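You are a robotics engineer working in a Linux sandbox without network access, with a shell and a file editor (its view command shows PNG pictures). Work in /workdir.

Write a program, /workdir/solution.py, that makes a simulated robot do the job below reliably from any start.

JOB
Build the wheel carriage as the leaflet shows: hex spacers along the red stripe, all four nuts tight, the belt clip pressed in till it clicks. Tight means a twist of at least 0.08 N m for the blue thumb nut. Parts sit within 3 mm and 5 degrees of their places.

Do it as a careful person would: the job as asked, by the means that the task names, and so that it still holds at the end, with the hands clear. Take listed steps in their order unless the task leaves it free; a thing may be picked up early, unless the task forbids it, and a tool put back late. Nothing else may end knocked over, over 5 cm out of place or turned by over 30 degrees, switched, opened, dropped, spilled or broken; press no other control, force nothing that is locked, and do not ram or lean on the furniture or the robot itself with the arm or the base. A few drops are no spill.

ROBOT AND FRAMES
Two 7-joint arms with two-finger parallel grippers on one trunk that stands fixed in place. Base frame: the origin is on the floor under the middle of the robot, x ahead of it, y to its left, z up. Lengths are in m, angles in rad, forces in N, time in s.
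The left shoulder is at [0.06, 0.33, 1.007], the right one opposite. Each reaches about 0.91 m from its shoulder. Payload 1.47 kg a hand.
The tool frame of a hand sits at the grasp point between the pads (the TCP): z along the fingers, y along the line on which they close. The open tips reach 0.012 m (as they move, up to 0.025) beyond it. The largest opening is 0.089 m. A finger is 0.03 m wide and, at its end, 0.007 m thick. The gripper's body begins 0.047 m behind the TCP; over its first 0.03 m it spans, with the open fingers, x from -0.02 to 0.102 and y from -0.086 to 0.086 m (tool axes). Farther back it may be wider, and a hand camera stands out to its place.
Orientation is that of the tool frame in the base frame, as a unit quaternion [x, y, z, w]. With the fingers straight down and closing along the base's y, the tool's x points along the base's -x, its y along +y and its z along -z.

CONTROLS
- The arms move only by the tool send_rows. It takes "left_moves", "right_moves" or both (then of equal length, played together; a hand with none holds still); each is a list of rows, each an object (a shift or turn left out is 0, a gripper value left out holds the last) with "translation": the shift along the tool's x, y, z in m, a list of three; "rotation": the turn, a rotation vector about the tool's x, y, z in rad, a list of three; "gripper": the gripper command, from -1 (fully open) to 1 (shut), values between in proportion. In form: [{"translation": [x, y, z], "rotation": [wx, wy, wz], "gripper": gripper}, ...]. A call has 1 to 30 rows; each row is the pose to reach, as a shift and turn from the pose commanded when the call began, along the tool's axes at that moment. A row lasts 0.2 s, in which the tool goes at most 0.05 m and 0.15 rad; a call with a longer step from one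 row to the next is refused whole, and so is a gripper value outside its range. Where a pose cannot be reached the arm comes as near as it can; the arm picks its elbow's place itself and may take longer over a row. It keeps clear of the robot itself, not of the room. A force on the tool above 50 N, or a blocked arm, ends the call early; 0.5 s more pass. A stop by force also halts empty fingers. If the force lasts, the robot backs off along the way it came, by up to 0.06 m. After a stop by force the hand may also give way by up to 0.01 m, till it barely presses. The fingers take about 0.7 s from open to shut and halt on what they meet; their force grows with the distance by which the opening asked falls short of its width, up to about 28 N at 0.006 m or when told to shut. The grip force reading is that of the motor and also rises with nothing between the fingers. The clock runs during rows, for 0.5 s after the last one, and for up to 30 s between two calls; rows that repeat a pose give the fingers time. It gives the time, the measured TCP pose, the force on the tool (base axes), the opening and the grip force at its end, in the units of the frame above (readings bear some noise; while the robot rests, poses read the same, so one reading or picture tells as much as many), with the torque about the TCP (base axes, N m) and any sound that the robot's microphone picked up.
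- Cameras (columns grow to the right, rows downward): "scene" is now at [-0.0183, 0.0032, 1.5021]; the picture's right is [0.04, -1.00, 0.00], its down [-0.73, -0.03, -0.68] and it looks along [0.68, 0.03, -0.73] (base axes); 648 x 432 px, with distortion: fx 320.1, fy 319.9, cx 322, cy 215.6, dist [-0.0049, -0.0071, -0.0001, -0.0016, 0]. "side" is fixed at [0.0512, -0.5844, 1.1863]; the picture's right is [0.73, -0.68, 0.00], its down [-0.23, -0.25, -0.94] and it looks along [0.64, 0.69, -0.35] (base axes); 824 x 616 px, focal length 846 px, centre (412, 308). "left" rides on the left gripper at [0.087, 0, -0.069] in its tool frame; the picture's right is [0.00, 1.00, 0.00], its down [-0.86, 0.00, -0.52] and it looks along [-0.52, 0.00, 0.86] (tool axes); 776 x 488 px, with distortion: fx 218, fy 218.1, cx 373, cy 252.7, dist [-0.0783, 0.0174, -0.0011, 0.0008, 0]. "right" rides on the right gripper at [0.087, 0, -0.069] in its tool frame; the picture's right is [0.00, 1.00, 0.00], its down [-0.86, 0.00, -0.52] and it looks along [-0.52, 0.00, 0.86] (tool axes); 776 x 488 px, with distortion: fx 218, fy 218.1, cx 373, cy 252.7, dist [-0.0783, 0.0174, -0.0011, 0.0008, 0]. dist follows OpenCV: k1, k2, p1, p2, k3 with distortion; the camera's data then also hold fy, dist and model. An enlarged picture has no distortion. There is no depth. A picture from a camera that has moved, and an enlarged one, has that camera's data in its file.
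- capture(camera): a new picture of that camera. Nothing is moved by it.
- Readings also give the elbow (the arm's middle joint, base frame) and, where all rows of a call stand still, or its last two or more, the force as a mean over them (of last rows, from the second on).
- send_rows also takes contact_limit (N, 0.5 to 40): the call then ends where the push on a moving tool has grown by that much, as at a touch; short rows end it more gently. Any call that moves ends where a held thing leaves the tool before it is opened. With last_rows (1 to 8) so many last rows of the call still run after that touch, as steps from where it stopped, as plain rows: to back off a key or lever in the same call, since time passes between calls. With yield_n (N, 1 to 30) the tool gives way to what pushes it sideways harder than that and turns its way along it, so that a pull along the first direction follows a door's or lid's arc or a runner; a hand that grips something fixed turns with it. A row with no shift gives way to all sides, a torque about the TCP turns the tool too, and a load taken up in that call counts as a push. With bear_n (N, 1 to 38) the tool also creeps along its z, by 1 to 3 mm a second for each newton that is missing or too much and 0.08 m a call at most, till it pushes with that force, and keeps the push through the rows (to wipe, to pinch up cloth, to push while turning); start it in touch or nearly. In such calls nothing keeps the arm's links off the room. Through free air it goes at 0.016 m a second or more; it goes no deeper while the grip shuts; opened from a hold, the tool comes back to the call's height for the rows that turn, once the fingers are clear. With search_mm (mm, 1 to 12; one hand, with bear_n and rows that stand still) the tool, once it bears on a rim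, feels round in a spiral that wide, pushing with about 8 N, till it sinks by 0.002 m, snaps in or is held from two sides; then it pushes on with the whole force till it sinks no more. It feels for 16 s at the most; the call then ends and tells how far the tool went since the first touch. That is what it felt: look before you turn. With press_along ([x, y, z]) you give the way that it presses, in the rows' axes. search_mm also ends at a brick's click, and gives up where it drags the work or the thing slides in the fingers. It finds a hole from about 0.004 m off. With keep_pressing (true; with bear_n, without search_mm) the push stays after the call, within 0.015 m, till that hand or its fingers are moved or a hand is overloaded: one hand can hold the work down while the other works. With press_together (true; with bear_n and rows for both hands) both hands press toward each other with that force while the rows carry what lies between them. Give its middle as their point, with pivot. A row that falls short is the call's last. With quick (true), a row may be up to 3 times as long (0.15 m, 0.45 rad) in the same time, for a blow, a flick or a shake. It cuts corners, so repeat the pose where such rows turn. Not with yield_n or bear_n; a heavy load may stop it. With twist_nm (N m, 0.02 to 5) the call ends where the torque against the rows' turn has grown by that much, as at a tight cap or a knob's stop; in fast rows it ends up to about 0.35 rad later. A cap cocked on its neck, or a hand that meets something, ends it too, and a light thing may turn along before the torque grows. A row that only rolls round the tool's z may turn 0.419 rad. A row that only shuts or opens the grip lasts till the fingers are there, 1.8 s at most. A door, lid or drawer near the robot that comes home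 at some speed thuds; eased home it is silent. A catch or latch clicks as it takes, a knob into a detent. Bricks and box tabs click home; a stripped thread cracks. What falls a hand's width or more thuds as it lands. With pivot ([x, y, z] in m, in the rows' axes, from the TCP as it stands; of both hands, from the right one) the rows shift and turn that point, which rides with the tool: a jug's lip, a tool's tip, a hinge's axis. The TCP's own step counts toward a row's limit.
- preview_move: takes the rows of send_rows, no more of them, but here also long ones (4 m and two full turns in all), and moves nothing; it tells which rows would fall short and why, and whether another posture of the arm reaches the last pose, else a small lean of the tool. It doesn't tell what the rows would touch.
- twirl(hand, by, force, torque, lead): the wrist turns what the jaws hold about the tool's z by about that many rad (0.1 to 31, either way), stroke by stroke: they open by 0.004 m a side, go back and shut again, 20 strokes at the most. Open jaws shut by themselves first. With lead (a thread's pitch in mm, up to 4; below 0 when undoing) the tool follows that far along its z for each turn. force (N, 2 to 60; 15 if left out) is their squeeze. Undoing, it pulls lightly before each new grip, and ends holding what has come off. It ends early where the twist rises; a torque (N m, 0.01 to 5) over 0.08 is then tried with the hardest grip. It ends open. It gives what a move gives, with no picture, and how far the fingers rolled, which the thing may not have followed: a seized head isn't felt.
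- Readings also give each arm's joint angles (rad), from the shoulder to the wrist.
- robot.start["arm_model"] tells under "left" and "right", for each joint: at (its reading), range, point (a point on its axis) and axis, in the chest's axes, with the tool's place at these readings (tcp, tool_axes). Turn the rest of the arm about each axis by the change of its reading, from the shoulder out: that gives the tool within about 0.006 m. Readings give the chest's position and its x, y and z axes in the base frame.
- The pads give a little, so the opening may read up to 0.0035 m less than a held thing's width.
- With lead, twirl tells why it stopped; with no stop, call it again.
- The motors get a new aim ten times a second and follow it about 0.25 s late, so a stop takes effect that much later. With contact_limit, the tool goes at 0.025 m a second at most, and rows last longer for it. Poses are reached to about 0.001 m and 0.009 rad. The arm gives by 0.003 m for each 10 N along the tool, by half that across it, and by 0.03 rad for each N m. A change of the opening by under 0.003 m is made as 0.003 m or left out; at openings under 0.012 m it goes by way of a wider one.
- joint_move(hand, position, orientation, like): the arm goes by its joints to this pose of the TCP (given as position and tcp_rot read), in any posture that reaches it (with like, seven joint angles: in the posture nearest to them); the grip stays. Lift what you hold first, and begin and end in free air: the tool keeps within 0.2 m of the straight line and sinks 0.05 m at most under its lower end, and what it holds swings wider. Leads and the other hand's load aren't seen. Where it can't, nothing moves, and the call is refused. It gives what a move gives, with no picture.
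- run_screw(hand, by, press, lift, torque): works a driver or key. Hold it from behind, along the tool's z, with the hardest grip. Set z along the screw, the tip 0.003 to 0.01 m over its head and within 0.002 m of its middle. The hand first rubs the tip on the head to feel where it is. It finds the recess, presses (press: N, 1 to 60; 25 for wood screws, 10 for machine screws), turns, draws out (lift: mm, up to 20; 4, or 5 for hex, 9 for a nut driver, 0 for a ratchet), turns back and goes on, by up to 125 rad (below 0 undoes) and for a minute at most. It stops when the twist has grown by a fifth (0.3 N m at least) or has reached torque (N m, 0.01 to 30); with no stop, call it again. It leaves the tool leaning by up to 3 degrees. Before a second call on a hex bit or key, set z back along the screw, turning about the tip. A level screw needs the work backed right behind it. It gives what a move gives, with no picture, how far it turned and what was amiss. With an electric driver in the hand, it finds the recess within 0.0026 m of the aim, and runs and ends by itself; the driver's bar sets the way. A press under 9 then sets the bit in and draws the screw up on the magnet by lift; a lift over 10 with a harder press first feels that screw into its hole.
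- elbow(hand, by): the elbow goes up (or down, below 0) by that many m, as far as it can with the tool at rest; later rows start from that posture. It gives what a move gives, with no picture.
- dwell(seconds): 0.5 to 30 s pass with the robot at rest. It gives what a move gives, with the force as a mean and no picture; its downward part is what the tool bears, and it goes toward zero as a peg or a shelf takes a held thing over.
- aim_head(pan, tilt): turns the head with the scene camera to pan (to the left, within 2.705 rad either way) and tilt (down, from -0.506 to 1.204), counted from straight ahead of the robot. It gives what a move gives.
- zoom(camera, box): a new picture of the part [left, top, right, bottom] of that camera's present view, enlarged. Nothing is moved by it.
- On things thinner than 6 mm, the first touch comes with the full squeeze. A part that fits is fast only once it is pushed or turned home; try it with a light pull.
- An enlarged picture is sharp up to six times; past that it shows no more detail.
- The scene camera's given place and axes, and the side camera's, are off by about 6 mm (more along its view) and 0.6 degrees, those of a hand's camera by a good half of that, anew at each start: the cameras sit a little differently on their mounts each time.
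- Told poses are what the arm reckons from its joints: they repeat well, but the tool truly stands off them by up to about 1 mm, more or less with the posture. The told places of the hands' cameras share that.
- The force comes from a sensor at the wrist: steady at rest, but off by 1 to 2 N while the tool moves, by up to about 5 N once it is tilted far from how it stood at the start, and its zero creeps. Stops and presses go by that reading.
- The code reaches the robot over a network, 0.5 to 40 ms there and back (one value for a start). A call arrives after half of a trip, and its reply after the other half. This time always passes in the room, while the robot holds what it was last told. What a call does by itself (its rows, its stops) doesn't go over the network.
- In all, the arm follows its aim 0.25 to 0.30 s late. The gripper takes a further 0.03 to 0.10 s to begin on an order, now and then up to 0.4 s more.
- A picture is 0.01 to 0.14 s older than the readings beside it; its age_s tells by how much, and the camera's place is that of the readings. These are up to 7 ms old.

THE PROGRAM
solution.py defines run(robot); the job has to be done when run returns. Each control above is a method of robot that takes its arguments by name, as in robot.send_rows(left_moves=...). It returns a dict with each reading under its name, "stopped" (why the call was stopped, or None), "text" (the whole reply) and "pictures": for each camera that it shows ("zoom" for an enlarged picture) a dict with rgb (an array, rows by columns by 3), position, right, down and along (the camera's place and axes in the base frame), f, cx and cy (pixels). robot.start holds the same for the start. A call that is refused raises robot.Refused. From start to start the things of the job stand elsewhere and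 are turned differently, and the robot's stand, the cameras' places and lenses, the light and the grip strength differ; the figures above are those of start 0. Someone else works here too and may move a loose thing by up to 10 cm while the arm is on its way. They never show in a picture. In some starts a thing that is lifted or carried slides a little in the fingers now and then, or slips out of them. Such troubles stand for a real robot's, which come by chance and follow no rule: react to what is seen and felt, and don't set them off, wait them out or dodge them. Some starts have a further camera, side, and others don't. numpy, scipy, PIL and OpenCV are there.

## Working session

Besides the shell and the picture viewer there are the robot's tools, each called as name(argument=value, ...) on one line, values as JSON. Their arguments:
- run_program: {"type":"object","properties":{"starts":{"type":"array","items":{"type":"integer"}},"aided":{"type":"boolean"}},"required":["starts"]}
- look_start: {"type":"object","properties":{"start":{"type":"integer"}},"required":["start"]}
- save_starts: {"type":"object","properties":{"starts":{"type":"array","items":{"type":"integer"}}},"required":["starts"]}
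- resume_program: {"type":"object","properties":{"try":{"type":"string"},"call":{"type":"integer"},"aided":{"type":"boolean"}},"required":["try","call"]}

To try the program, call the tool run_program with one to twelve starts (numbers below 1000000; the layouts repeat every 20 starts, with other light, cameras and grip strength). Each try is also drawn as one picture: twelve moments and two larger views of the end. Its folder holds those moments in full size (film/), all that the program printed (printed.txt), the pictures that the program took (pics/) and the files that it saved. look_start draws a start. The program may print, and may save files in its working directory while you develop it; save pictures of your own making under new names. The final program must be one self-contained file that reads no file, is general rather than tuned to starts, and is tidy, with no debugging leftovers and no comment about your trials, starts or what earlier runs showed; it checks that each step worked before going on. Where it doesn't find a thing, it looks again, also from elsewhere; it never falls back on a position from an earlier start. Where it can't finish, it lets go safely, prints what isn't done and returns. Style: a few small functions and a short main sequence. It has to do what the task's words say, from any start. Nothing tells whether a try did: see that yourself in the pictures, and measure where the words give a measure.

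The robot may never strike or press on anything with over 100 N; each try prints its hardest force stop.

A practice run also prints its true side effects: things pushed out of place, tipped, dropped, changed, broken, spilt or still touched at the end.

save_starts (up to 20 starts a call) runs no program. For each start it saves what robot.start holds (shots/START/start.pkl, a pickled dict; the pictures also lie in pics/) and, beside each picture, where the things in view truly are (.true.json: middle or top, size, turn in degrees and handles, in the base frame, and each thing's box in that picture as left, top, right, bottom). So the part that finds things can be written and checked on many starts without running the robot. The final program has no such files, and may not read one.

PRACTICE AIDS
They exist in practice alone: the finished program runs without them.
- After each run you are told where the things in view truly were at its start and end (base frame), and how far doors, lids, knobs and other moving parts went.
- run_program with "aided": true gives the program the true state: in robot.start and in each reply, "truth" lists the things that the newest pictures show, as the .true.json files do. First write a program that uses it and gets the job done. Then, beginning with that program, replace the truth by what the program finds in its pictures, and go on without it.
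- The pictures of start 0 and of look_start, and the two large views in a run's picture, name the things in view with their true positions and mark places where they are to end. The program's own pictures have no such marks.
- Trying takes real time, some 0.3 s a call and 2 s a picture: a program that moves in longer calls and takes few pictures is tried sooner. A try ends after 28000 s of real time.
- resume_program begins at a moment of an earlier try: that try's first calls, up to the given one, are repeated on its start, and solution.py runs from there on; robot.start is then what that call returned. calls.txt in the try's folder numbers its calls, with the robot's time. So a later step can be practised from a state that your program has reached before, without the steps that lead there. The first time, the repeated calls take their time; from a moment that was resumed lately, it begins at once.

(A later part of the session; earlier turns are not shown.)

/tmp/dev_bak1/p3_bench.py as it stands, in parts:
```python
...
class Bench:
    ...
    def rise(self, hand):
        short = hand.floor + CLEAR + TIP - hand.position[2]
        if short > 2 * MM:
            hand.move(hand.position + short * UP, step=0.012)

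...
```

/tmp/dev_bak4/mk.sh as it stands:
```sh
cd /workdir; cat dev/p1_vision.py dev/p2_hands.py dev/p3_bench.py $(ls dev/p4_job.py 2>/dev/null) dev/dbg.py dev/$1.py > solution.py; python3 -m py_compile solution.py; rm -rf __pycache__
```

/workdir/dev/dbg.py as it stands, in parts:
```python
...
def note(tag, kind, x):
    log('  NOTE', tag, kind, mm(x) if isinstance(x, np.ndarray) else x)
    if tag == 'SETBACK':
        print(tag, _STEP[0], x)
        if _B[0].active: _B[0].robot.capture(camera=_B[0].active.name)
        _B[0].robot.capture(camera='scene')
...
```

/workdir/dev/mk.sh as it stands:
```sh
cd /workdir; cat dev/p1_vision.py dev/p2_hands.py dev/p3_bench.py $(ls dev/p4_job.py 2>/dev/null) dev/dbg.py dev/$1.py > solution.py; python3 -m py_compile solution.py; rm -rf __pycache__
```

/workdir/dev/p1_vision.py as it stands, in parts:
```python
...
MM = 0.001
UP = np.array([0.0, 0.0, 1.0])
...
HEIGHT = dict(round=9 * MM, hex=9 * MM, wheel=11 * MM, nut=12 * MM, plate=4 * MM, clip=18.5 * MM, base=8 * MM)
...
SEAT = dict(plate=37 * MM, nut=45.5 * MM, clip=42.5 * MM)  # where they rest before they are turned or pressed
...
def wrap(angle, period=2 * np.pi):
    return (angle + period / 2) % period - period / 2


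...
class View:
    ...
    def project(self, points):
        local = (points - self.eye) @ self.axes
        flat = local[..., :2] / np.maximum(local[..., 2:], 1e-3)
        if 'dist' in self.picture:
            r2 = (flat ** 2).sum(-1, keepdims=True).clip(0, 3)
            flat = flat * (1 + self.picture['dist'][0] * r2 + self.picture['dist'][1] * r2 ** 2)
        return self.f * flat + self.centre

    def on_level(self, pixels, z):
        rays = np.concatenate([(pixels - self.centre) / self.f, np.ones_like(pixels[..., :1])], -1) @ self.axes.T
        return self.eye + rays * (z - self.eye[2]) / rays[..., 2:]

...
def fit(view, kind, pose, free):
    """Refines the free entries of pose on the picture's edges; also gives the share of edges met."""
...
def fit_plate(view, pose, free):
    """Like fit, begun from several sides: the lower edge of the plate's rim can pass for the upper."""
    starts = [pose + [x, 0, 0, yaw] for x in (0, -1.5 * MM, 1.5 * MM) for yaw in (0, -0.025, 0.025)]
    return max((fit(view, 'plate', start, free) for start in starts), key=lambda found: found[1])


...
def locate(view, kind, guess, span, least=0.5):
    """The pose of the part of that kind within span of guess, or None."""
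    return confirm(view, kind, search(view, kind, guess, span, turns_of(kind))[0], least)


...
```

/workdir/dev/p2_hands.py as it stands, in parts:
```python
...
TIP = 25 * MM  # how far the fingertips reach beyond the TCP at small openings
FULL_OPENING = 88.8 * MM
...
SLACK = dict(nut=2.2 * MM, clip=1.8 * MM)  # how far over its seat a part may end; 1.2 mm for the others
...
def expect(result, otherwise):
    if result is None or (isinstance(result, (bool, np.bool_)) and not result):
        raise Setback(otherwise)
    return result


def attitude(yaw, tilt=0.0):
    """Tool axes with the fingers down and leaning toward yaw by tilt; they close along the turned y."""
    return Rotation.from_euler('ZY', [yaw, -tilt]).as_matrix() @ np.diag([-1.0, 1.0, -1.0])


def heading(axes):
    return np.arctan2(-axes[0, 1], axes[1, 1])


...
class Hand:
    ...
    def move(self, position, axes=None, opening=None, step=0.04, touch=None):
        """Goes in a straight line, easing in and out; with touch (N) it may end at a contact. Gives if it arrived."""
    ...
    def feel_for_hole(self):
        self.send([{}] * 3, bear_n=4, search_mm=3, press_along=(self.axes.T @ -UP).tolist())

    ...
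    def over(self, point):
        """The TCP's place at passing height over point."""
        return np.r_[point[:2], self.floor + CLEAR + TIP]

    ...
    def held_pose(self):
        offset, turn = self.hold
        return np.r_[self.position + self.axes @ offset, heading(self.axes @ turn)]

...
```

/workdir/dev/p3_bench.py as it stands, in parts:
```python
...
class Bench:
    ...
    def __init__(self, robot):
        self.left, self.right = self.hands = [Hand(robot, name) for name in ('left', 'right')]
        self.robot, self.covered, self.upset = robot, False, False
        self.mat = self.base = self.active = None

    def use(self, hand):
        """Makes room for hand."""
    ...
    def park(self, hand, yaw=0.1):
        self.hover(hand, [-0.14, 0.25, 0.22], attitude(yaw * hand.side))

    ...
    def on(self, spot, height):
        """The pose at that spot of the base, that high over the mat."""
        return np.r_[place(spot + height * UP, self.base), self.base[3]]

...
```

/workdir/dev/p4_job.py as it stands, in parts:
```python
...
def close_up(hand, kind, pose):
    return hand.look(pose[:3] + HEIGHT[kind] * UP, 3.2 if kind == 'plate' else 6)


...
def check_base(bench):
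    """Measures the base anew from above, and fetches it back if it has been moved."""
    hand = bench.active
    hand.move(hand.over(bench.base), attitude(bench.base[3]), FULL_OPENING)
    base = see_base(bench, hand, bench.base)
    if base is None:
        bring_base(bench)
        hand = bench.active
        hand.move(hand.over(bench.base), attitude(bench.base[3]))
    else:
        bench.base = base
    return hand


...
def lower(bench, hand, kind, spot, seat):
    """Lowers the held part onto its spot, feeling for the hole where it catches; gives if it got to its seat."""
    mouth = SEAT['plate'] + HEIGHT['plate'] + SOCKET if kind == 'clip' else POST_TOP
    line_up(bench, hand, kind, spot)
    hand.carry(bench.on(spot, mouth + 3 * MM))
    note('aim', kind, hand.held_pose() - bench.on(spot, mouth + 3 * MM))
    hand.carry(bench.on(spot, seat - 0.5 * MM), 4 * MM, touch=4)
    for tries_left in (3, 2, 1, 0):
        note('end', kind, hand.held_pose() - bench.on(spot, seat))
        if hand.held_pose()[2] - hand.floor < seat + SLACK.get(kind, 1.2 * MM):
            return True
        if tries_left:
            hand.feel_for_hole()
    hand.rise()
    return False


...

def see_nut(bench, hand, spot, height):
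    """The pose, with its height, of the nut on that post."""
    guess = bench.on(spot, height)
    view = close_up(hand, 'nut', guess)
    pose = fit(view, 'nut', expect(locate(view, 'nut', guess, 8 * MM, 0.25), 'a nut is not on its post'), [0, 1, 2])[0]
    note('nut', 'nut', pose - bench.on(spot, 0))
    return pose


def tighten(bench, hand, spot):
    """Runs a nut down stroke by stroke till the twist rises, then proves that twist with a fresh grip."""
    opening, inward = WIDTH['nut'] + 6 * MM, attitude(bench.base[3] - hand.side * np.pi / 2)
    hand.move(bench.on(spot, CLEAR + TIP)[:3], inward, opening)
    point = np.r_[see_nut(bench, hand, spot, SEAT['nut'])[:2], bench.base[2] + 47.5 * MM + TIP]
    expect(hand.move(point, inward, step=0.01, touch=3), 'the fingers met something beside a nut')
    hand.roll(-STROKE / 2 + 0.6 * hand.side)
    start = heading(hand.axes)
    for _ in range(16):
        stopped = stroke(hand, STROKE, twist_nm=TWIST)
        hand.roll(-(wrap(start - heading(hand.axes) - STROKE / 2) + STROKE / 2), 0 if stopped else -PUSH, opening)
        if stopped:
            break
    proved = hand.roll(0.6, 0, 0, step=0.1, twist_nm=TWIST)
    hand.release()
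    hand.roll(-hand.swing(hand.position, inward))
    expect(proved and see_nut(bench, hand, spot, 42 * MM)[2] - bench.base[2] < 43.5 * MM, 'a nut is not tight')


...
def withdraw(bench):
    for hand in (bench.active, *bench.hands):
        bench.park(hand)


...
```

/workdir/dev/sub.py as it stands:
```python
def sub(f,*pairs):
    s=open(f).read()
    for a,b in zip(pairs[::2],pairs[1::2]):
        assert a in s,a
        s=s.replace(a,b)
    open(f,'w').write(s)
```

View /workdir/runs/023_start13/film.png

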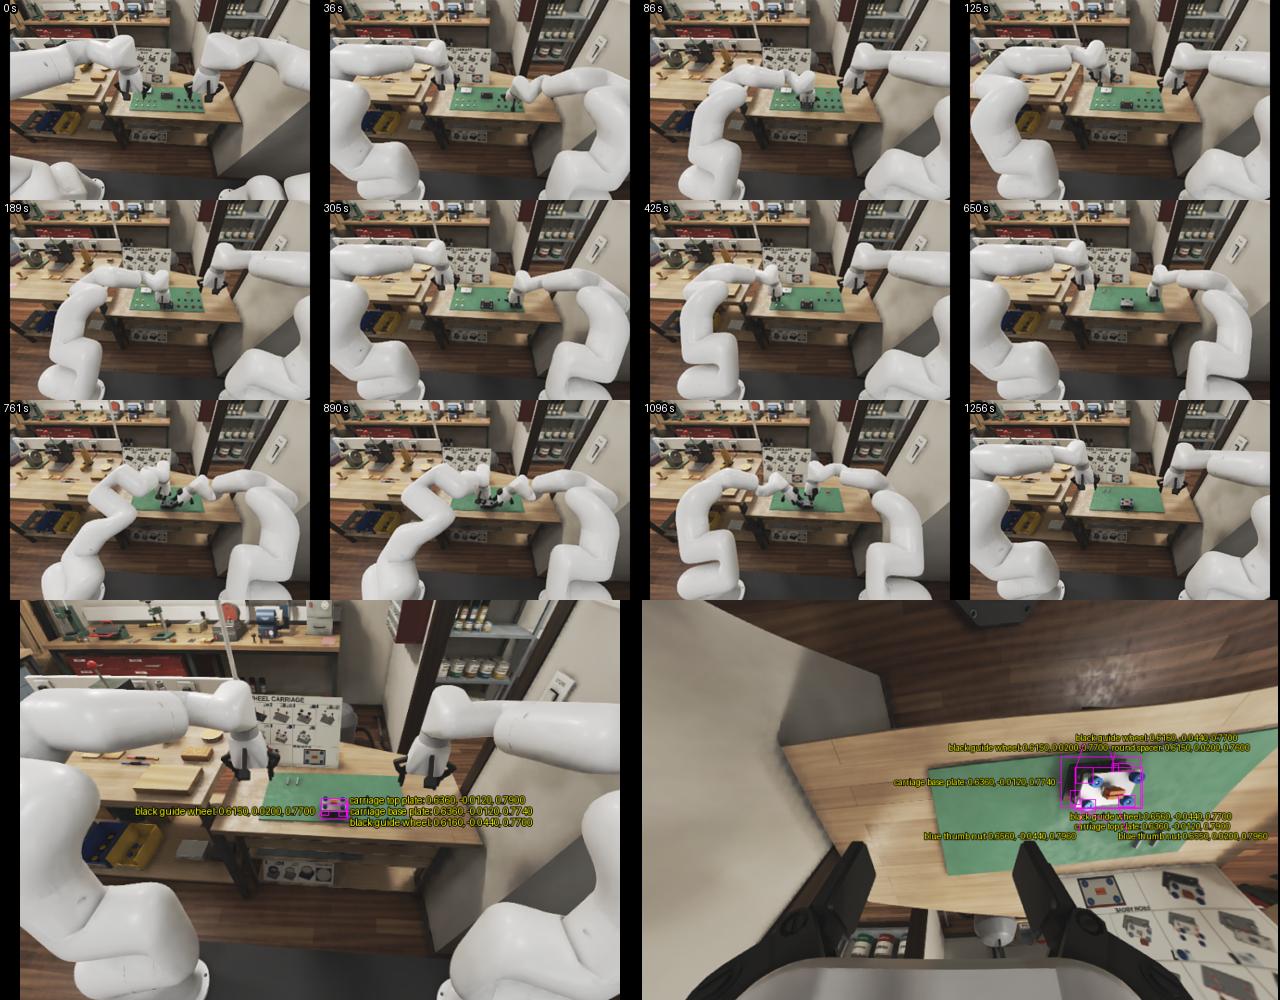

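```bash
cd /workdir; sed -n '76,$p' /tmp/o.txt | awk '/twist_nm/ && !/STOP/ {n++; next} / 11  p/ {next} {if(n){print "   ...",n,"free strokes"; n=0} print}' | cut -c1-130; grep -n "STOP\|stopped" runs/023_start13/log.txt | grep twist | sed -e 's/.* T \(\[[^]]*\]\).* real [0-9]*/\1/' | cut -c1-150
```

```text
74 left 1  p [616.1 18.3 847.9] e [-89.7 -0.2 0.2] F [0.7 0.4 0.0] w 29.2 0.0 t 901.1  
75 left 14  p [579.4 238.0 964.8] e [-89.8 -0.2 0.2] F [0.6 0.3 -0.2] w 88.8 0.1 t 904.5  
76 joint_move left 0 {'position': [0.5799999237060548 0.23749992370605477 0.9650000000000002] 'orientation': [0.7071067811865475 0
77 right 1  p [634.7 -70.8 794.4] e [90.3 -37.0 -0.0] F [0.3 -0.1 0.3] w 80.4 0.0 t 907.2  
78 right 6  p [634.5 -107.5 842.2] e [90.3 -37.0 -0.0] F [0.2 -0.2 0.1] w 80.4 0.1 t 909.0  
79 right 4  p [634.4 -107.3 848.9] e [90.3 -37.0 -0.0] F [0.3 -0.4 0.0] w 80.4 0.1 t 910.4  
80 right 12  p [579.5 -262.3 965.3] e [89.8 0.2 -0.0] F [0.7 -0.5 0.3] w 88.8 0.1 t 913.4  
== 20 tighten_pair 
81 left 30  p [607.4 111.9 906.5] e [135.1 -0.1 -0.3] F [0.7 0.3 -0.1] w 88.8 0.1 t 920.0  
82 left 30  p [634.8 -14.0 848.2] e [0.5 0.2 -0.3] F [0.6 0.2 -0.2] w 88.8 0.1 t 926.6  
83 zoom left 
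84 left 15  p [580.6 237.6 964.8] e [0.5 0.2 -0.2] F [0.6 0.4 -0.2] w 88.8 0.1 t 930.5  
85 left 30  p [580.7 237.7 964.3] e [135.3 0.3 0.0] F [0.6 0.2 0.0] w 88.8 0.0 t 937.1  
86 left 30  p [579.7 237.3 965.5] e [-90.5 0.0 0.2] F [0.7 0.2 0.1] w 88.8 0.0 t 943.7  
88 left 16 {'cl': 3} p [634.4 43.6 794.0] e [-90.2 -37.1 -0.1] F [0.6 0.4 0.2] w 80.0 0.1 t 951.2  
89 left 1  p [634.3 43.8 794.3] e [-90.5 -37.0 0.3] F [0.3 0.3 0.1] w 58.0 27.6 t 952.9  
90 right 14  p [653.9 -44.2 848.6] e [89.7 0.2 -0.0] F [0.2 -0.7 0.5] w 22.1 0.1 t 956.3  
91 zoom right 
  NOTE nut nut [0.67 -0.73 47.59 0.0]
92 right 8 {'cl': 3} p [654.3 -45.0 820.7] e [89.7 0.1 0.4] F [0.7 -0.7 0.6] w 22.1 0.1 t 958.8  
93 right 7  p [654.6 -45.4 820.5] e [-131.0 -0.2 -0.2] F [0.3 -0.6 0.5] w 22.1 0.1 t 960.8  
   ... 9 free strokes
112 right 11 {'twist_nm': 0.13} p [654.9 -46.0 819.7] e [148.9 -0.3 0.1] F [1.5 -0.7 1.0] w 14.7 27.5 t 1018.7 STOP7 T
113 right 6  p [655.4 -45.1 820.1] e [-130.4 0.1 -0.5] F [0.4 -0.3 0.9] w 22.1 0.1 t 1020.7  
114 right 8 {'twist_nm': 0.13} p [655.0 -45.5 820.0] e [-133.7 -0.0 -0.3] F [1.0 0.1 0.9] w 15.5 27.9 t 1022.2 STOP5 T
115 right 1  p [655.0 -45.6 820.1] e [-133.7 -0.0 -0.3] F [0.1 -0.5 0.9] w 22.9 0.0 t 1023.2  
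116 right 7  p [655.3 -45.2 848.9] e [-133.7 -0.0 -0.3] F [0.1 -0.3 0.5] w 22.9 0.1 t 1025.2  
117 right 7  p [654.7 -44.2 849.5] e [89.7 -0.2 0.2] F [0.0 0.3 0.9] w 22.9 0.1 t 1027.2  
118 zoom right 
  NOTE nut nut [1.09 -1.11 43.89 0.0]
119 right 1  p [655.0 -45.3 849.2] e [89.6 -0.1 0.1] F [0.3 -0.4 0.9] w 29.6 0.1 t 1028.3  
120 right 14  p [580.2 -262.9 964.7] e [90.2 -0.3 -0.0] F [0.0 -0.4 0.6] w 88.8 0.0 t 1031.7  
121 joint_move right 0 {'position': [0.5799999237060548 -0.26250007629394523 0.9650000000000002] 'orientation': [-0.70710678118654
122 left 1  p [634.8 44.1 794.4] e [-90.5 -37.0 0.3] F [0.6 0.3 0.1] w 80.4 0.1 t 1034.5  
123 left 6  p [634.6 80.6 841.9] e [-90.5 -37.0 0.3] F [0.5 0.3 0.1] w 80.4 0.0 t 1036.3  
124 left 4  p [635.0 80.4 848.8] e [-90.5 -37.0 0.3] F [0.6 0.3 0.0] w 80.4 0.0 t 1037.7  
125 left 12  p [579.9 237.4 964.7] e [-90.4 -0.3 0.3] F [0.5 0.3 0.2] w 88.8 0.0 t 1040.7  
  NOTE SETBACK tighten_pair a nut is not tight
128 left 1  p [580.0 237.3 964.7] e [-90.4 -0.3 0.3] F [0.8 0.2 0.0] w 88.8 0.0 t 1041.5  
129 right 1  p [579.5 -262.5 964.4] e [90.2 -0.0 0.2] F [0.3 -0.4 0.5] w 88.8 0.1 t 1042.3  
130 right 30  p [607.7 -137.6 907.5] e [-135.4 0.1 0.0] F [0.2 -0.5 0.9] w 88.8 0.0 t 1048.9  
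131 right 30  p [633.7 -13.0 848.4] e [0.0 0.2 0.0] F [0.2 -0.6 0.4] w 88.8 0.0 t 1055.5  
132 zoom right 
133 right 15  p [579.6 -262.6 965.1] e [0.0 0.0 0.1] F [0.3 -0.5 0.5] w 88.8 0.1 t 1059.5  
134 right 30  p [579.5 -262.5 965.5] e [-135.1 0.0 0.3] F [0.2 -0.5 0.6] w 88.8 0.1 t 1066.0  
135 right 30  p [579.9 -262.2 964.8] e [90.2 0.0 -0.2] F [0.0 -0.7 0.5] w 88.8 0.1 t 1072.6  
136 joint_move right 0 {'position': [0.5799999237060548 -0.26250007629394523 0.9650000000000002] 'orientation': [-0.70710678118654
138 left 16 {'cl': 3} p [635.1 42.8 794.6] e [-89.7 -36.9 -0.2] F [0.6 0.4 0.1] w 80.0 0.1 t 1081.1  
139 left 1  p [635.0 42.7 794.8] e [-89.7 -36.9 -0.3] F [0.7 0.3 0.1] w 58.0 28.2 t 1082.8  
140 right 14  p [656.1 -46.1 848.9] e [90.2 0.0 -0.2] F [-0.1 -0.4 0.7] w 21.6 0.0 t 1086.2  
141 zoom right 
  NOTE nut nut [-0.21 -0.68 42.6 0.0]
142 right 8 {'cl': 3} p [654.6 -46.3 821.6] e [89.7 0.0 0.3] F [0.2 -0.7 0.6] w 21.6 0.0 t 1088.7  
143 right 7  p [655.4 -47.3 822.1] e [-131.0 -0.2 -0.1] F [0.2 -0.6 1.0] w 21.6 0.1 t 1090.7  
144 right 11 {'twist_nm': 0.13} p [655.1 -46.0 821.4] e [-135.0 -0.1 0.1] F [1.1 0.3 0.8] w 15.5 28.4 t 1092.1 STOP4 T
145 right 3  p [654.9 -46.2 821.3] e [-131.3 -0.3 0.0] F [0.2 -0.4 0.5] w 21.6 0.0 t 1093.5  
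146 right 8 {'twist_nm': 0.13} p [655.0 -46.1 821.4] e [-160.0 -0.2 -0.0] F [0.4 -0.1 0.7] w 14.7 28.2 t 1096.4 STOP8 T
147 right 1  p [655.0 -46.1 821.4] e [-160.0 -0.2 -0.0] F [-0.1 -0.4 0.7] w 22.1 0.1 t 1097.4  
148 right 6  p [655.2 -46.4 848.9] e [-160.0 -0.1 -0.1] F [0.0 -0.2 0.7] w 22.1 0.0 t 1099.2  
149 right 6  p [655.0 -46.1 848.4] e [90.0 -0.2 0.4] F [-0.1 -0.3 0.4] w 22.1 0.0 t 1101.0  
150 zoom right 
  NOTE nut nut [0.13 -0.2 42.71 0.0]
151 right 5  p [615.0 -45.9 849.2] e [90.2 0.3 0.3] F [0.3 -0.6 0.2] w 22.1 0.1 t 1102.7  
152 zoom right 
  NOTE nut nut [0.01 -0.79 47.16 0.0]
153 right 8 {'cl': 3} p [615.2 -45.6 821.8] e [90.3 0.3 0.3] F [0.0 -0.3 0.6] w 22.1 0.1 t 1105.1  
154 right 7  p [615.5 -45.2 821.6] e [-130.8 -0.3 0.0] F [-0.1 -0.5 0.6] w 22.1 0.0 t 1107.2  
   ... 9 free strokes
173 right 11 {'twist_nm': 0.13} p [615.6 -44.9 821.0] e [156.5 -0.0 0.4] F [1.1 -0.4 0.5] w 14.7 28.0 t 1163.8 STOP7 T
174 right 6  p [615.6 -45.6 821.6] e [-131.0 -0.2 0.1] F [0.1 -0.5 0.9] w 22.1 0.1 t 1165.8  
175 right 8 {'twist_nm': 0.13} p [616.0 -45.4 821.6] e [-135.2 -0.4 -0.0] F [1.3 -1.4 0.9] w 16.0 28.0 t 1167.4 STOP5 T
176 right 1  p [614.9 -44.3 821.2] e [-134.7 -0.4 -0.0] F [-0.3 -0.5 0.6] w 22.9 0.0 t 1168.4  
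177 right 6  p [615.7 -44.1 849.3] e [-134.7 -0.4 -0.0] F [0.0 -0.4 0.3] w 22.9 0.1 t 1170.2  
178 right 7  p [615.9 -43.8 849.2] e [89.7 0.2 0.3] F [-0.1 -0.4 0.7] w 22.9 0.0 t 1172.2  
179 zoom right 
  NOTE nut nut [0.87 0.15 43.03 0.0]
180 right 1  p [615.8 -43.9 848.9] e [89.9 0.2 0.4] F [0.1 -0.5 0.4] w 30.0 0.0 t 1173.2  
181 right 14  p [579.7 -263.0 965.2] e [90.0 0.0 0.0] F [0.0 -0.4 0.6] w 88.4 0.0 t 1176.6  
182 joint_move right 0 {'position': [0.5799999237060548 -0.26250007629394523 0.9650000000000002] 'orientation': [-0.70710678118654
183 left 1  p [635.7 43.2 794.8] e [-89.9 -36.8 -0.3] F [0.5 0.3 0.1] w 80.4 0.0 t 1179.4  
184 left 6  p [635.6 79.8 842.7] e [-90.0 -36.9 -0.4] F [0.5 0.4 0.1] w 80.4 0.1 t 1181.2  
185 left 4  p [635.5 79.8 848.0] e [-90.0 -36.9 -0.4] F [0.5 0.3 0.2] w 80.4 0.1 t 1182.6  
186 left 12  p [580.0 236.9 965.6] e [-90.0 -0.1 0.1] F [0.5 0.3 0.1] w 88.8 0.2 t 1185.6  
== 21 fit_clip 
187 right 8  p [660.2 -172.7 964.6] e [90.0 -0.2 0.0] F [0.1 -0.5 0.7] w 88.4 0.1 t 1187.8  
188 right 30  p [659.9 -172.4 965.4] e [-135.2 -7.7 0.0] F [-0.2 0.0 0.6] w 88.4 0.1 t 1194.3  
189 right 30  p [659.8 -172.4 964.9] e [0.2 -15.1 -0.0] F [-0.2 -0.4 0.8] w 88.4 0.1 t 1200.9  
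190 joint_move right 0 {'position': [0.6599999237060548 -0.17250007629394523 0.9650000000000002] 'orientation': [0.0 0.99156189371
191 zoom right 
192 zoom right 
194 zoom right 
195 zoom right 
196 right 4  p [797.1 -185.0 849.0] e [1.4 -8.9 0.1] F [-0.1 -0.5 0.8] w 34.4 0.1 t 1208.2  
197 right 20 {'cl': 3} p [797.1 -185.3 785.1] e [0.9 -9.4 0.0] F [0.0 -0.7 0.8] w 34.4 0.0 t 1212.8  
198 right 1  p [797.2 -185.3 785.1] e [0.9 -9.4 0.0] F [-0.4 -1.0 1.0] w 23.9 27.9 t 1213.8  
199 zoom right 
200 right 10  p [797.5 -184.8 849.7] e [0.8 -9.4 0.0] F [-0.3 -0.6 0.7] w 23.9 27.6 t 1216.7  
201 right 29  p [637.2 -14.1 860.2] e [0.3 -9.4 0.1] F [-0.4 -0.5 0.6] w 23.9 28.0 t 1223.0  
202 zoom right 
  NOTE drift clip [0.01 0.51 0.0 0.25]
203 zoom right 
204 right 6  p [637.4 -13.8 834.7] e [-0.2 -9.3 0.1] F [-0.1 -0.7 0.9] w 23.9 28.3 t 1225.4  
  NOTE aim clip [-1.35 -0.09 -0.38 0.17]
205 right 7 {'cl': 4} p [639.0 -13.3 827.9] e [-0.2 -9.3 0.1] F [0.0 -0.8 0.9] w 23.9 27.8 t 1227.4  
  NOTE end clip [0.25 0.41 0.32 0.17]
206 right 1  p [639.0 -13.3 827.9] e [-0.2 -9.3 0.1] F [-0.2 -1.0 1.0] w 31.3 0.0 t 1228.4  
207 right 6  p [639.6 -13.7 848.7] e [-0.2 -9.4 0.1] F [-0.2 -0.5 0.8] w 31.3 0.0 t 1230.1  
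208 zoom right 
  NOTE seated clip [0.3 -0.06 0.0 0.41]
209 right 5  p [635.1 -13.1 848.7] e [-0.2 0.1 -0.0] F [-0.1 -0.7 0.6] w 0.0 20.6 t 1231.9  
210 right 19 {'cl': 25} p [636.7 -12.5 832.3] e [-0.2 -0.1 0.1] F [0.3 -0.7 1.2] w 0.0 21.0 t 1234.9 STOP12 F
211 right 5  p [635.8 -13.7 849.4] e [-0.1 -0.1 0.1] F [0.0 -0.7 0.6] w 0.0 21.5 t 1236.5  
== 22 withdraw 
212 right 15  p [579.1 -261.9 966.1] e [-5.8 0.1 -0.3] F [-0.1 -0.5 0.6] w 88.8 0.0 t 1240.0  
213 left 4  p [579.8 237.8 964.4] e [-90.0 -0.1 0.1] F [0.4 0.4 0.3] w 88.8 0.0 t 1241.4  
214 left 30  p [580.2 237.6 965.2] e [138.1 0.1 -0.0] F [0.6 0.3 0.2] w 88.8 0.0 t 1248.0  
215 left 30  p [579.7 237.3 964.7] e [5.5 0.1 0.2] F [0.5 0.4 0.0] w 88.8 0.0 t 1254.6  
216 joint_move left 0 {'position': [0.5799999237060548 0.23749992370605477 0.9650000000000002] 'orientation': [-0.0499791692706783
[-0.07, 0.09, -0.01] stopped in row 7 (left hand): the torque grew by the amount asked; the comm 
[-0.02, 0.08, -0.13] stopped in row 5 (left hand): the torque grew by the amount asked; the comm 
[-0.11, 0.14, -0.09] stopped in row 7 (left hand): the torque grew by the amount asked; the comm 
[-0.05, 0.12, -0.02] stopped in row 5 (left hand): the torque grew by the amount asked; the comm 
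[0.02, 0.07, -0.12] stopped in row 7 (right hand): the torque grew by the amount asked; the com 
[0.11, 0.01, -0.06] stopped in row 5 (right hand): the torque grew by the amount asked; the com 
[0.04, -0.08, -0.07] stopped in row 4 (right hand): the torque grew by the amount asked; the com 
[0.11, -0.03, -0.1] stopped in row 8 (right hand): the torque grew by the amount asked; the com 
[0.13, -0.04, -0.04] stopped in row 7 (right hand): the torque grew by the amount asked; the com 
[0.08, -0.04, -0.12] stopped in row 5 (right hand): the torque grew by the amount asked; the com 
```

```bash
cd /workdir; tail -1 runs/023_start13/log.txt | grep -o "real [0-9]*"; grep -o "t [0-9.]* real [0-9]*" runs/021_start13/log.txt | sed -n '40p;200p;320p'; grep "^210\|^204\|^205" runs/023_start13/log.txt | cut -c1-330; nproc; python3 dev/lm.py 023_start13 3 0.62 195 202 208 118 150 179
```

```text
real 3419
t 114.0 real 139
t 563.4 real 766
204 send_rows right 6  p [637.4, -13.8, 834.7] e [-0.2, -9.3, 0.1] F [-0.1, -0.7, 0.9] T [0.12, 0.0, 0.02] w 23.9 28.3 el [0.28, -0.26, 1.2] q7 -2.354 t 1225.4 real 3367  
205 send_rows right 7 {'contact_limit': 4} p [639.0, -13.3, 827.9] e [-0.2, -9.3, 0.1] F [0.0, -0.8, 0.9] T [0.13, 0.02, 0.03] w 23.9 27.8 el [0.28, -0.26, 1.19] q7 -2.351 t 1227.4 real 3378  
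210 send_rows right 19 {'contact_limit': 25} p [636.7, -12.5, 832.3] e [-0.2, -0.1, 0.1] F [0.3, -0.7, 1.2] T [0.12, 0.0, 0.01] w 0.0 21.0 el [0.3, -0.26, 1.17] q7 -2.449 t 1234.9 real 3400 stopped in row 12 (right hand): the force on the tool changed by as much as {'heard': 'snap'}
2
```

View /workdir/dev/m.png

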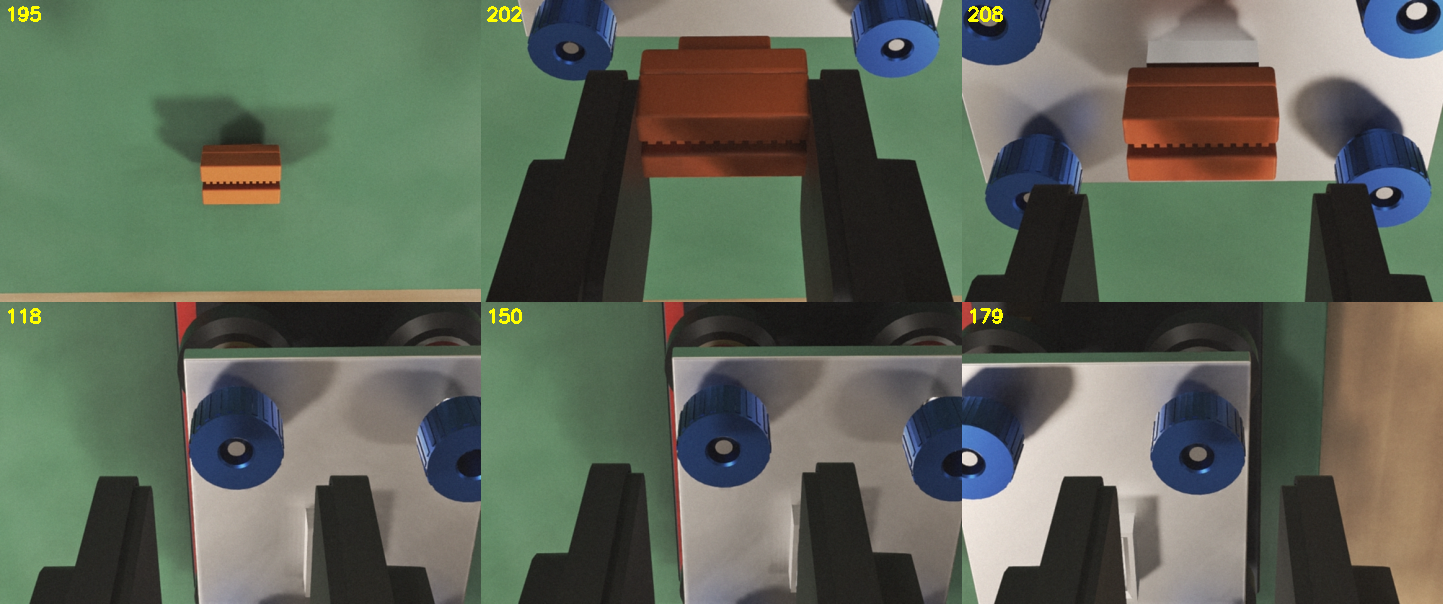

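```bash
cd /workdir; grep -ho "'heard': '[^']*'" runs/0{19,20,21,22}*/log.txt | sort | uniq -c; cat > /tmp/ed.py <<'E'
import sys; sys.path.insert(0,'dev')
from sub import sub
sub('dev/p1_vision.py',
'''    starts = [pose + [x, 0, 0, yaw] for x in (0, -1.5 * MM, 1.5 * MM) for yaw in (0, -0.025, 0.025)]
''','''    ahead = np.cross(UP, view.axes[:, 0])
    starts = [pose + np.r_[ahead * shift * MM, yaw] for shift in (0, -1.5, 1.5) for yaw in (0, -0.025, 0.025)]
''')
sub('dev/p3_bench.py','''        self.mat = self.base = self.active = None
''','''        self.mat = self.base = self.active = None
        self.first_heights = {}
''')
sub('dev/p4_job.py',
'''def see_nut(bench, hand, spot, height):
    """The pose, with its height, of the nut on that post."""
    guess = bench.on(spot, height)
    view = close_up(hand, 'nut', guess)
    pose = fit(view, 'nut', expect(locate(view, 'nut', guess, 8 * MM, 0.25), 'a nut is not on its post'), [0, 1, 2])[0]
    note('nut', 'nut', pose - bench.on(spot, 0))
    return pose
''','''def see_nut(bench, hand, spot):
    """The middle of the top of the nut on that post, and how far it has gone down since it was first seen."""
    guess = bench.on(spot, SEAT['nut'] - 2 * MM)
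    view = close_up(hand, 'nut', guess)
    pose = fit(view, 'nut', expect(locate(view, 'nut', guess, 8 * MM, 0.25), 'a nut is not on its post'), [0, 1, 2])[0]
    descent = bench.first_heights.setdefault(tuple(spot), pose[2]) - pose[2]
    top = view.on_level(view.project(pose[:3] + HEIGHT['nut'] * UP), hand.floor + SEAT['nut'] + HEIGHT['nut'] - descent)
    note('nut', round(descent / MM, 1), top - bench.on(spot, 0)[:3])
    return top, descent
''',
'''    point = np.r_[see_nut(bench, hand, spot, SEAT['nut'])[:2], bench.base[2] + 47.5 * MM + TIP]
''','''    point = np.r_[see_nut(bench, hand, spot)[0][:2], hand.floor + 47.5 * MM + TIP]
''',
'''see_nut(bench, hand, spot, 42 * MM)[2] - bench.base[2] < 43.5 * MM''','''see_nut(bench, hand, spot)[1] > 2 * MM''',
'''    hand.move(hand.over(bench.base), attitude(bench.base[3]), FULL_OPENING)
    base = see_base''','''    yaw = heading(hand.axes) - wrap(heading(hand.axes) - bench.base[3], np.pi / 2) if bench.covered else bench.base[3]
    hand.move(hand.over(bench.base), attitude(yaw), FULL_OPENING)
    base = see_base''',
'''    for hand in (bench.active, *bench.hands):
        bench.park(hand)
''','''    bench.park(bench.active)
''',
'''    for tries_left in (3, 2, 1, 0):
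        note('end', kind, hand.held_pose() - bench.on(spot, seat))
        if hand.held_pose()[2] - hand.floor < seat + SLACK.get(kind, 1.2 * MM):
            return True
        if tries_left:
            hand.feel_for_hole()
    hand.rise()
    return False
''','''    limit = hand.floor + seat + SLACK.get(kind, 1.2 * MM)
    for _ in range(3):
        if hand.held_pose()[2] > limit:
            note('caught', kind, hand.held_pose() - bench.on(spot, seat))
            hand.feel_for_hole()
    note('end', kind, hand.held_pose() - bench.on(spot, seat))
    if hand.held_pose()[2] > limit:
        hand.rise()
    return hand.held_pose()[2] <= limit
''')
E
python3 /tmp/ed.py; sed -n '/^def check_base/,/^# ---/p' dev/p4_job.py
```

```text
def check_base(bench):
    """Measures the base anew from above, and fetches it back if it has been moved."""
    hand = bench.active
    yaw = heading(hand.axes) - wrap(heading(hand.axes) - bench.base[3], np.pi / 2) if bench.covered else bench.base[3]
    hand.move(hand.over(bench.base), attitude(yaw), FULL_OPENING)
    base = see_base(bench, hand, bench.base)
    if base is None:
        bring_base(bench)
        hand = bench.active
        hand.move(hand.over(bench.base), attitude(bench.base[3]))
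    else:
        bench.base = base
    return hand


# ---------------------------------------------------------------- fitting parts
```

```bash
cd /workdir; cat > /tmp/ed.py <<'E'
import sys; sys.path.insert(0,'dev')
from sub import sub
sub('dev/p4_job.py',
'''    yaw = heading(hand.axes) - wrap(heading(hand.axes) - bench.base[3], np.pi / 2) if bench.covered else bench.base[3]
    hand.move(hand.over(bench.base), attitude(yaw), FULL_OPENING)
''','''    hand.move(hand.over(bench.base), attitude(bench.base[3]), FULL_OPENING)
''')
E
python3 /tmp/ed.py; sh dev/mk.sh full; python3 -m pyflakes solution.py 2>&1 | head
```

```text
python3.13: No module named pyflakes
```

run_program(starts=[17,18,19,20])

```text
start 17: the program ran to its end; ended at 1245 s after 644 calls; force stops 0; side effects: none; picture: runs/024_start17/film.png
truly, at the start (base frame, m): carriage base plate middle [0.748, -0.008, 0.774], turned -89.0 degrees; round spacer middle [0.631, 0.086, 0.752], turned -89.0 degrees; round spacer middle [0.63, 0.178, 0.752], turned -89.0 degrees; black guide wheel middle [0.639, -0.099, 0.753], turned -89.0 degrees; round spacer middle [0.63, 0.132, 0.752], turned -89.0 degrees; round spacer middle [0.629, 0.224, 0.752], turned -89.0 degrees; black guide wheel middle [0.64, -0.154, 0.753], turned -89.0 degrees; brass hex spacer middle [0.686, 0.087, 0.752], turned -89.0 degrees; brass hex spacer middle [0.685, 0.179, 0.752], turned -89.0 degrees; black guide wheel middle [0.641, -0.209, 0.753], turned -89.0 degrees; brass hex spacer middle [0.685, 0.133, 0.752], turned -89.0 degrees; brass hex spacer middle [0.684, 0.225, 0.752], turned -89.0 degrees; black guide wheel middle [0.641, -0.264, 0.753], turned -89.0 degrees; carriage top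 plate middle [0.8, 0.168, 0.762], turned -89.0 degrees; blue thumb nut middle [0.704, -0.103, 0.754], turned -89.0 degrees; blue thumb nut middle [0.705, -0.155, 0.754], turned -89.0 degrees
truly, at the end (base frame, m): carriage base plate middle [0.628, -0.01, 0.774], turned -108.0 degrees; round spacer middle [0.618, 0.027, 0.76], turned -88.0 degrees; round spacer middle [0.618, 0.027, 0.78], turned -74.0 degrees; black guide wheel middle [0.656, 0.014, 0.77], turned -124.0 degrees; round spacer middle [0.599, -0.034, 0.76], turned -89.0 degrees; round spacer middle [0.599, -0.034, 0.78], turned -99.0 degrees; black guide wheel middle [0.637, -0.046, 0.77], turned -119.0 degrees; brass hex spacer middle [0.656, 0.014, 0.76], turned -109.0 degrees; brass hex spacer middle [0.656, 0.014, 0.78], turned -107.0 degrees; black guide wheel middle [0.618, 0.027, 0.77], turned -114.0 degrees; brass hex spacer middle [0.637, -0.047, 0.76], turned -107.0 degrees; brass hex spacer middle [0.637, -0.046, 0.78], turned -98.0 degrees; black guide wheel middle [0.599, -0.034, 0.77], turned -99.0 degrees; carriage top plate middle [0.627, -0.009, 0.79], turned -108.0 degrees; blue thumb nut middle [0.657, 0.014, 0.796], turned -121.0 degrees; blue thumb nut middle [0.637, -0.047, 0.796], turned -123.0 degrees
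SETBACK 9 a part slipped out of the fingers
SETBACK 11 the hex is not in its place
SETBACK 14 the base has gone
SETBACK 17 the nut is not in its place
SETBACK 21 the clip is not in its place
The wheel carriage is built.

start 18: the program ran to its end; ended at 1213 s after 621 calls; force stops 0; side effects: none; picture: runs/024_start18/film.png
truly, at the start (base frame, m): carriage base plate middle [0.733, -0.005, 0.774], turned -93.0 degrees; round spacer middle [0.623, 0.096, 0.752], turned -93.0 degrees; round spacer middle [0.628, 0.188, 0.752], turned -93.0 degrees; black guide wheel middle [0.619, -0.089, 0.753], turned -93.0 degrees; round spacer middle [0.625, 0.142, 0.752], turned -93.0 degrees; round spacer middle [0.63, 0.234, 0.752], turned -93.0 degrees; black guide wheel middle [0.616, -0.144, 0.753], turned -93.0 degrees; brass hex spacer middle [0.678, 0.093, 0.752], turned -93.0 degrees; brass hex spacer middle [0.683, 0.185, 0.752], turned -93.0 degrees; black guide wheel middle [0.613, -0.199, 0.753], turned -93.0 degrees; brass hex spacer middle [0.68, 0.139, 0.752], turned -93.0 degrees; brass hex spacer middle [0.685, 0.231, 0.752], turned -93.0 degrees; black guide wheel middle [0.611, -0.254, 0.753], turned -93.0 degrees; carriage top plate middle [0.797, 0.167, 0.762], turned -93.0 degrees; blue thumb nut middle [0.684, -0.097, 0.754], turned -93.0 degrees; blue thumb nut middle [0.681, -0.149, 0.754], turned -93.0 degrees
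truly, at the end (base frame, m): carriage base plate middle [0.625, 0.008, 0.774], turned -91.0 degrees; round spacer middle [0.605, 0.041, 0.76], turned -76.0 degrees; round spacer middle [0.605, 0.041, 0.78], turned -83.0 degrees; black guide wheel middle [0.605, 0.041, 0.77], turned -113.0 degrees; round spacer middle [0.604, -0.023, 0.76], turned -80.0 degrees; round spacer middle [0.604, -0.023, 0.78], turned -92.0 degrees; black guide wheel middle [0.646, 0.04, 0.77], turned -109.0 degrees; brass hex spacer middle [0.646, 0.04, 0.76], turned -91.0 degrees; brass hex spacer middle [0.646, 0.039, 0.78], turned -95.0 degrees; black guide wheel middle [0.644, -0.024, 0.77], turned -107.0 degrees; brass hex spacer middle [0.644, -0.024, 0.76], turned -90.0 degrees; brass hex spacer middle [0.644, -0.024, 0.78], turned -105.0 degrees; black guide wheel middle [0.604, -0.023, 0.77], turned -6.0 degrees; carriage top plate middle [0.624, 0.009, 0.79], turned -91.0 degrees; blue thumb nut middle [0.645, 0.04, 0.796], turned -112.0 degrees; blue thumb nut middle [0.644, -0.024, 0.796], turned -110.0 degrees
SETBACK 6 the wheel slid in the fingers
SETBACK 14 the plate is not in its place
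SETBACK 21 the clip is not in its place
The wheel carriage is built.

start 19: the program ran to its end; ended at 1135 s after 583 calls; force stops 0; side effects: none; picture: runs/024_start19/film.png
truly, at the start (base frame, m): carriage base plate middle [0.739, 0.007, 0.774], turned -91.0 degrees; round spacer middle [0.626, 0.104, 0.752], turned -91.0 degrees; round spacer middle [0.628, 0.196, 0.752], turned -91.0 degrees; black guide wheel middle [0.627, -0.081, 0.753], turned -91.0 degrees; round spacer middle [0.627, 0.15, 0.752], turned -91.0 degrees; round spacer middle [0.628, 0.242, 0.752], turned -91.0 degrees; black guide wheel middle [0.626, -0.136, 0.753], turned -91.0 degrees; brass hex spacer middle [0.681, 0.103, 0.752], turned -91.0 degrees; brass hex spacer middle [0.682, 0.195, 0.752], turned -91.0 degrees; black guide wheel middle [0.625, -0.191, 0.753], turned -91.0 degrees; brass hex spacer middle [0.682, 0.149, 0.752], turned -91.0 degrees; brass hex spacer middle [0.683, 0.241, 0.752], turned -91.0 degrees; black guide wheel middle [0.624, -0.246, 0.753], turned -91.0 degrees; carriage top plate middle [0.797, 0.181, 0.762], turned -91.0 degrees; blue thumb nut middle [0.692, -0.087, 0.754], turned -91.0 degrees; blue thumb nut middle [0.691, -0.139, 0.754], turned -91.0 degrees
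truly, at the end (base frame, m): carriage base plate middle [0.619, 0.01, 0.774], turned -93.0 degrees; round spacer middle [0.6, 0.043, 0.76], turned -79.0 degrees; round spacer middle [0.6, 0.043, 0.78], turned -88.0 degrees; black guide wheel middle [0.641, 0.041, 0.77], turned -116.0 degrees; round spacer middle [0.597, -0.021, 0.76], turned -78.0 degrees; round spacer middle [0.597, -0.021, 0.78], turned -90.0 degrees; black guide wheel middle [0.637, -0.023, 0.77], turned -110.0 degrees; brass hex spacer middle [0.64, 0.041, 0.76], turned -93.0 degrees; brass hex spacer middle [0.641, 0.041, 0.78], turned -93.0 degrees; black guide wheel middle [0.6, 0.043, 0.77], turned -107.0 degrees; brass hex spacer middle [0.637, -0.023, 0.76], turned -93.0 degrees; brass hex spacer middle [0.637, -0.022, 0.78], turned -92.0 degrees; black guide wheel middle [0.597, -0.021, 0.77], turned -22.0 degrees; carriage top plate middle [0.619, 0.01, 0.79], turned -94.0 degrees; blue thumb nut middle [0.64, 0.041, 0.796], turned -111.0 degrees; blue thumb nut middle [0.637, -0.023, 0.796], turned -109.0 degrees
SETBACK 2 the hex is not in its place
The wheel carriage is built.

start 20: the program ran to its end; ended at 1137 s after 574 calls; force stops 0; side effects: none; picture: runs/024_start20/film.png
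truly, at the start (base frame, m): carriage base plate middle [0.735, -0.013, 0.774], turned -90.0 degrees; round spacer middle [0.62, 0.082, 0.752], turned -90.0 degrees; round spacer middle [0.619, 0.174, 0.752], turned -90.0 degrees; black guide wheel middle [0.625, -0.103, 0.753], turned -90.0 degrees; round spacer middle [0.62, 0.128, 0.752], turned -90.0 degrees; round spacer middle [0.619, 0.22, 0.752], turned -90.0 degrees; black guide wheel middle [0.625, -0.158, 0.753], turned -90.0 degrees; brass hex spacer middle [0.675, 0.082, 0.752], turned -90.0 degrees; brass hex spacer middle [0.674, 0.174, 0.752], turned -90.0 degrees; black guide wheel middle [0.625, -0.213, 0.753], turned -90.0 degrees; brass hex spacer middle [0.675, 0.128, 0.752], turned -90.0 degrees; brass hex spacer middle [0.674, 0.22, 0.752], turned -90.0 degrees; black guide wheel middle [0.625, -0.268, 0.753], turned -90.0 degrees; carriage top plate middle [0.789, 0.162, 0.762], turned -90.0 degrees; blue thumb nut middle [0.69, -0.108, 0.754], turned -90.0 degrees; blue thumb nut middle [0.69, -0.16, 0.754], turned -90.0 degrees
truly, at the end (base frame, m): carriage base plate middle [0.625, -0.013, 0.774], turned -95.0 degrees; round spacer middle [0.607, 0.021, 0.76], turned -73.0 degrees; round spacer middle [0.607, 0.021, 0.78], turned -83.0 degrees; black guide wheel middle [0.648, 0.018, 0.77], turned -112.0 degrees; round spacer middle [0.602, -0.043, 0.76], turned -78.0 degrees; round spacer middle [0.602, -0.042, 0.78], turned -85.0 degrees; black guide wheel middle [0.642, -0.046, 0.77], turned -106.0 degrees; brass hex spacer middle [0.648, 0.018, 0.76], turned -94.0 degrees; brass hex spacer middle [0.648, 0.018, 0.78], turned -94.0 degrees; black guide wheel middle [0.607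, 0.021, 0.77], turned -102.0 degrees; brass hex spacer middle [0.642, -0.046, 0.76], turned -93.0 degrees; brass hex spacer middle [0.642, -0.047, 0.78], turned -94.0 degrees; black guide wheel middle [0.602, -0.043, 0.77], turned -18.0 degrees; carriage top plate middle [0.625, -0.013, 0.79], turned -95.0 degrees; blue thumb nut middle [0.647, 0.018, 0.796], turned -112.0 degrees; blue thumb nut middle [0.642, -0.046, 0.796], turned -106.0 degrees
The wheel carriage is built.
```

```bash
cd /workdir; for s in 17 18 19 20; do r=runs/024_start$s; echo "== $s $(tail -1 $r/log.txt | grep -o 'real [0-9]*')"; grep "NOTE end\|NOTE caught" $r/log.txt | awk '{printf "%s%s %s  ", ($2=="caught"?"!":""), $3, $6}'; echo; grep "NOTE nut" $r/log.txt | awk '{printf "%s ", $3}'; grep -o "'heard': '[^']*'" $r/log.txt | tr '\n' ' '; echo; grep -B3 "NOTE seated.*None" $r/log.txt | grep "fit \|zoom" | grep -v "fit plate" | tr '\n' ';' | sed 's/  */ /g' | cut -c1-900; echo; done
```

```text
== 17 real 4119
hex 0.26,  hex 0.19,  round 0.22,  round -0.01,  wheel 0.26,  wheel 0.41,  wheel 0.11,  wheel 0.18,  !hex 11.0,  hex -0.2,  !hex 10.9,  hex -0.4,  round 0.15,  round 0.14,  plate 0.95,  nut 1.4,  nut 1.16,  nut 1.31,  nut 0.04,  !clip 4.32,  clip -0.08,  
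0.0 4.5 0.0 4.0 0.0 4.3 0.0 4.4 'heard': 'snap' 
 fit posts [632.05, -7.21, 748.83, 0.2] share 0.77;207 zoom right ; fit wheel [609.36, -36.24, 764.99, 0.2] share 0.13;275 zoom left ; fit hex [650.13, -41.01, 775.47, -7.04] share 0.23;427 zoom right ; fit nut [616.57, 26.37, 793.49, -7.91] share 0.27;633 zoom right ; fit clip [628.16, -9.53, 790.49, -17.23] share 0.38;

== 18 real 3817
hex -0.02,  hex 0.03,  round 0.28,  round -0.13,  wheel -0.28,  wheel -0.36,  wheel -0.05,  wheel -0.12,  hex 0.1,  hex -0.19,  round -0.22,  round -0.08,  !plate 2.63,  plate -0.45,  nut 0.61,  nut 0.61,  nut 0.59,  nut 0.71,  !clip 2.59,  clip -0.51,  
0.0 4.3 0.0 4.8 0.0 4.0 0.0 3.9 'heard': 'snap' 
 fit posts [623.06, 0.36, 748.41, -1.0] share 0.82;155 zoom right ; fit wheel [640.52, 34.96, 765.05, -1.0] share 0.00;

== 19 real 3388
!hex 43.49,  hex -0.61,  hex 0.07,  round -0.17,  round 0.37,  wheel -0.24,  wheel -0.29,  wheel 0.13,  wheel 0.1,  hex -0.07,  hex 0.01,  round -0.29,  round 0.15,  plate 0.18,  nut 0.97,  nut 0.82,  nut 1.19,  nut 0.39,  clip 0.05,  
0.0 4.5 0.0 4.2 0.0 3.9 0.0 4.3 'heard': 'snap' 

== 20 real 3686
hex 0.05,  hex 0.06,  round -0.17,  round 0.02,  wheel 0.12,  wheel 0.2,  wheel -0.15,  wheel -0.37,  hex 0.06,  hex 0.31,  round -0.1,  round -0.1,  plate 0.1,  nut 0.93,  nut 1.08,  nut 0.71,  nut 0.88,  !clip 2.96,  clip 0.07,  
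0.0 4.3 0.0 3.4 0.0 4.1 0.0 4.0 'heard': 'snap' 
```

```bash
cd /workdir; ls runs/024_start17/film; python3 - <<'E'
import cv2,numpy as np
ims=[cv2.imread(f'runs/024_start{s}/film.png')[600:,640:] for s in (17,18,19,20)]
cv2.imwrite('dev/m.png',np.vstack([np.hstack(ims[:2]),np.hstack(ims[2:])]))
E
```

```text
00_0s.png
01_54s.png
02_92s.png
03_155s.png
04_219s.png
05_327s.png
06_465s.png
07_626s.png
08_724s.png
09_896s.png
10_1053s.png
11_1245s.png
```

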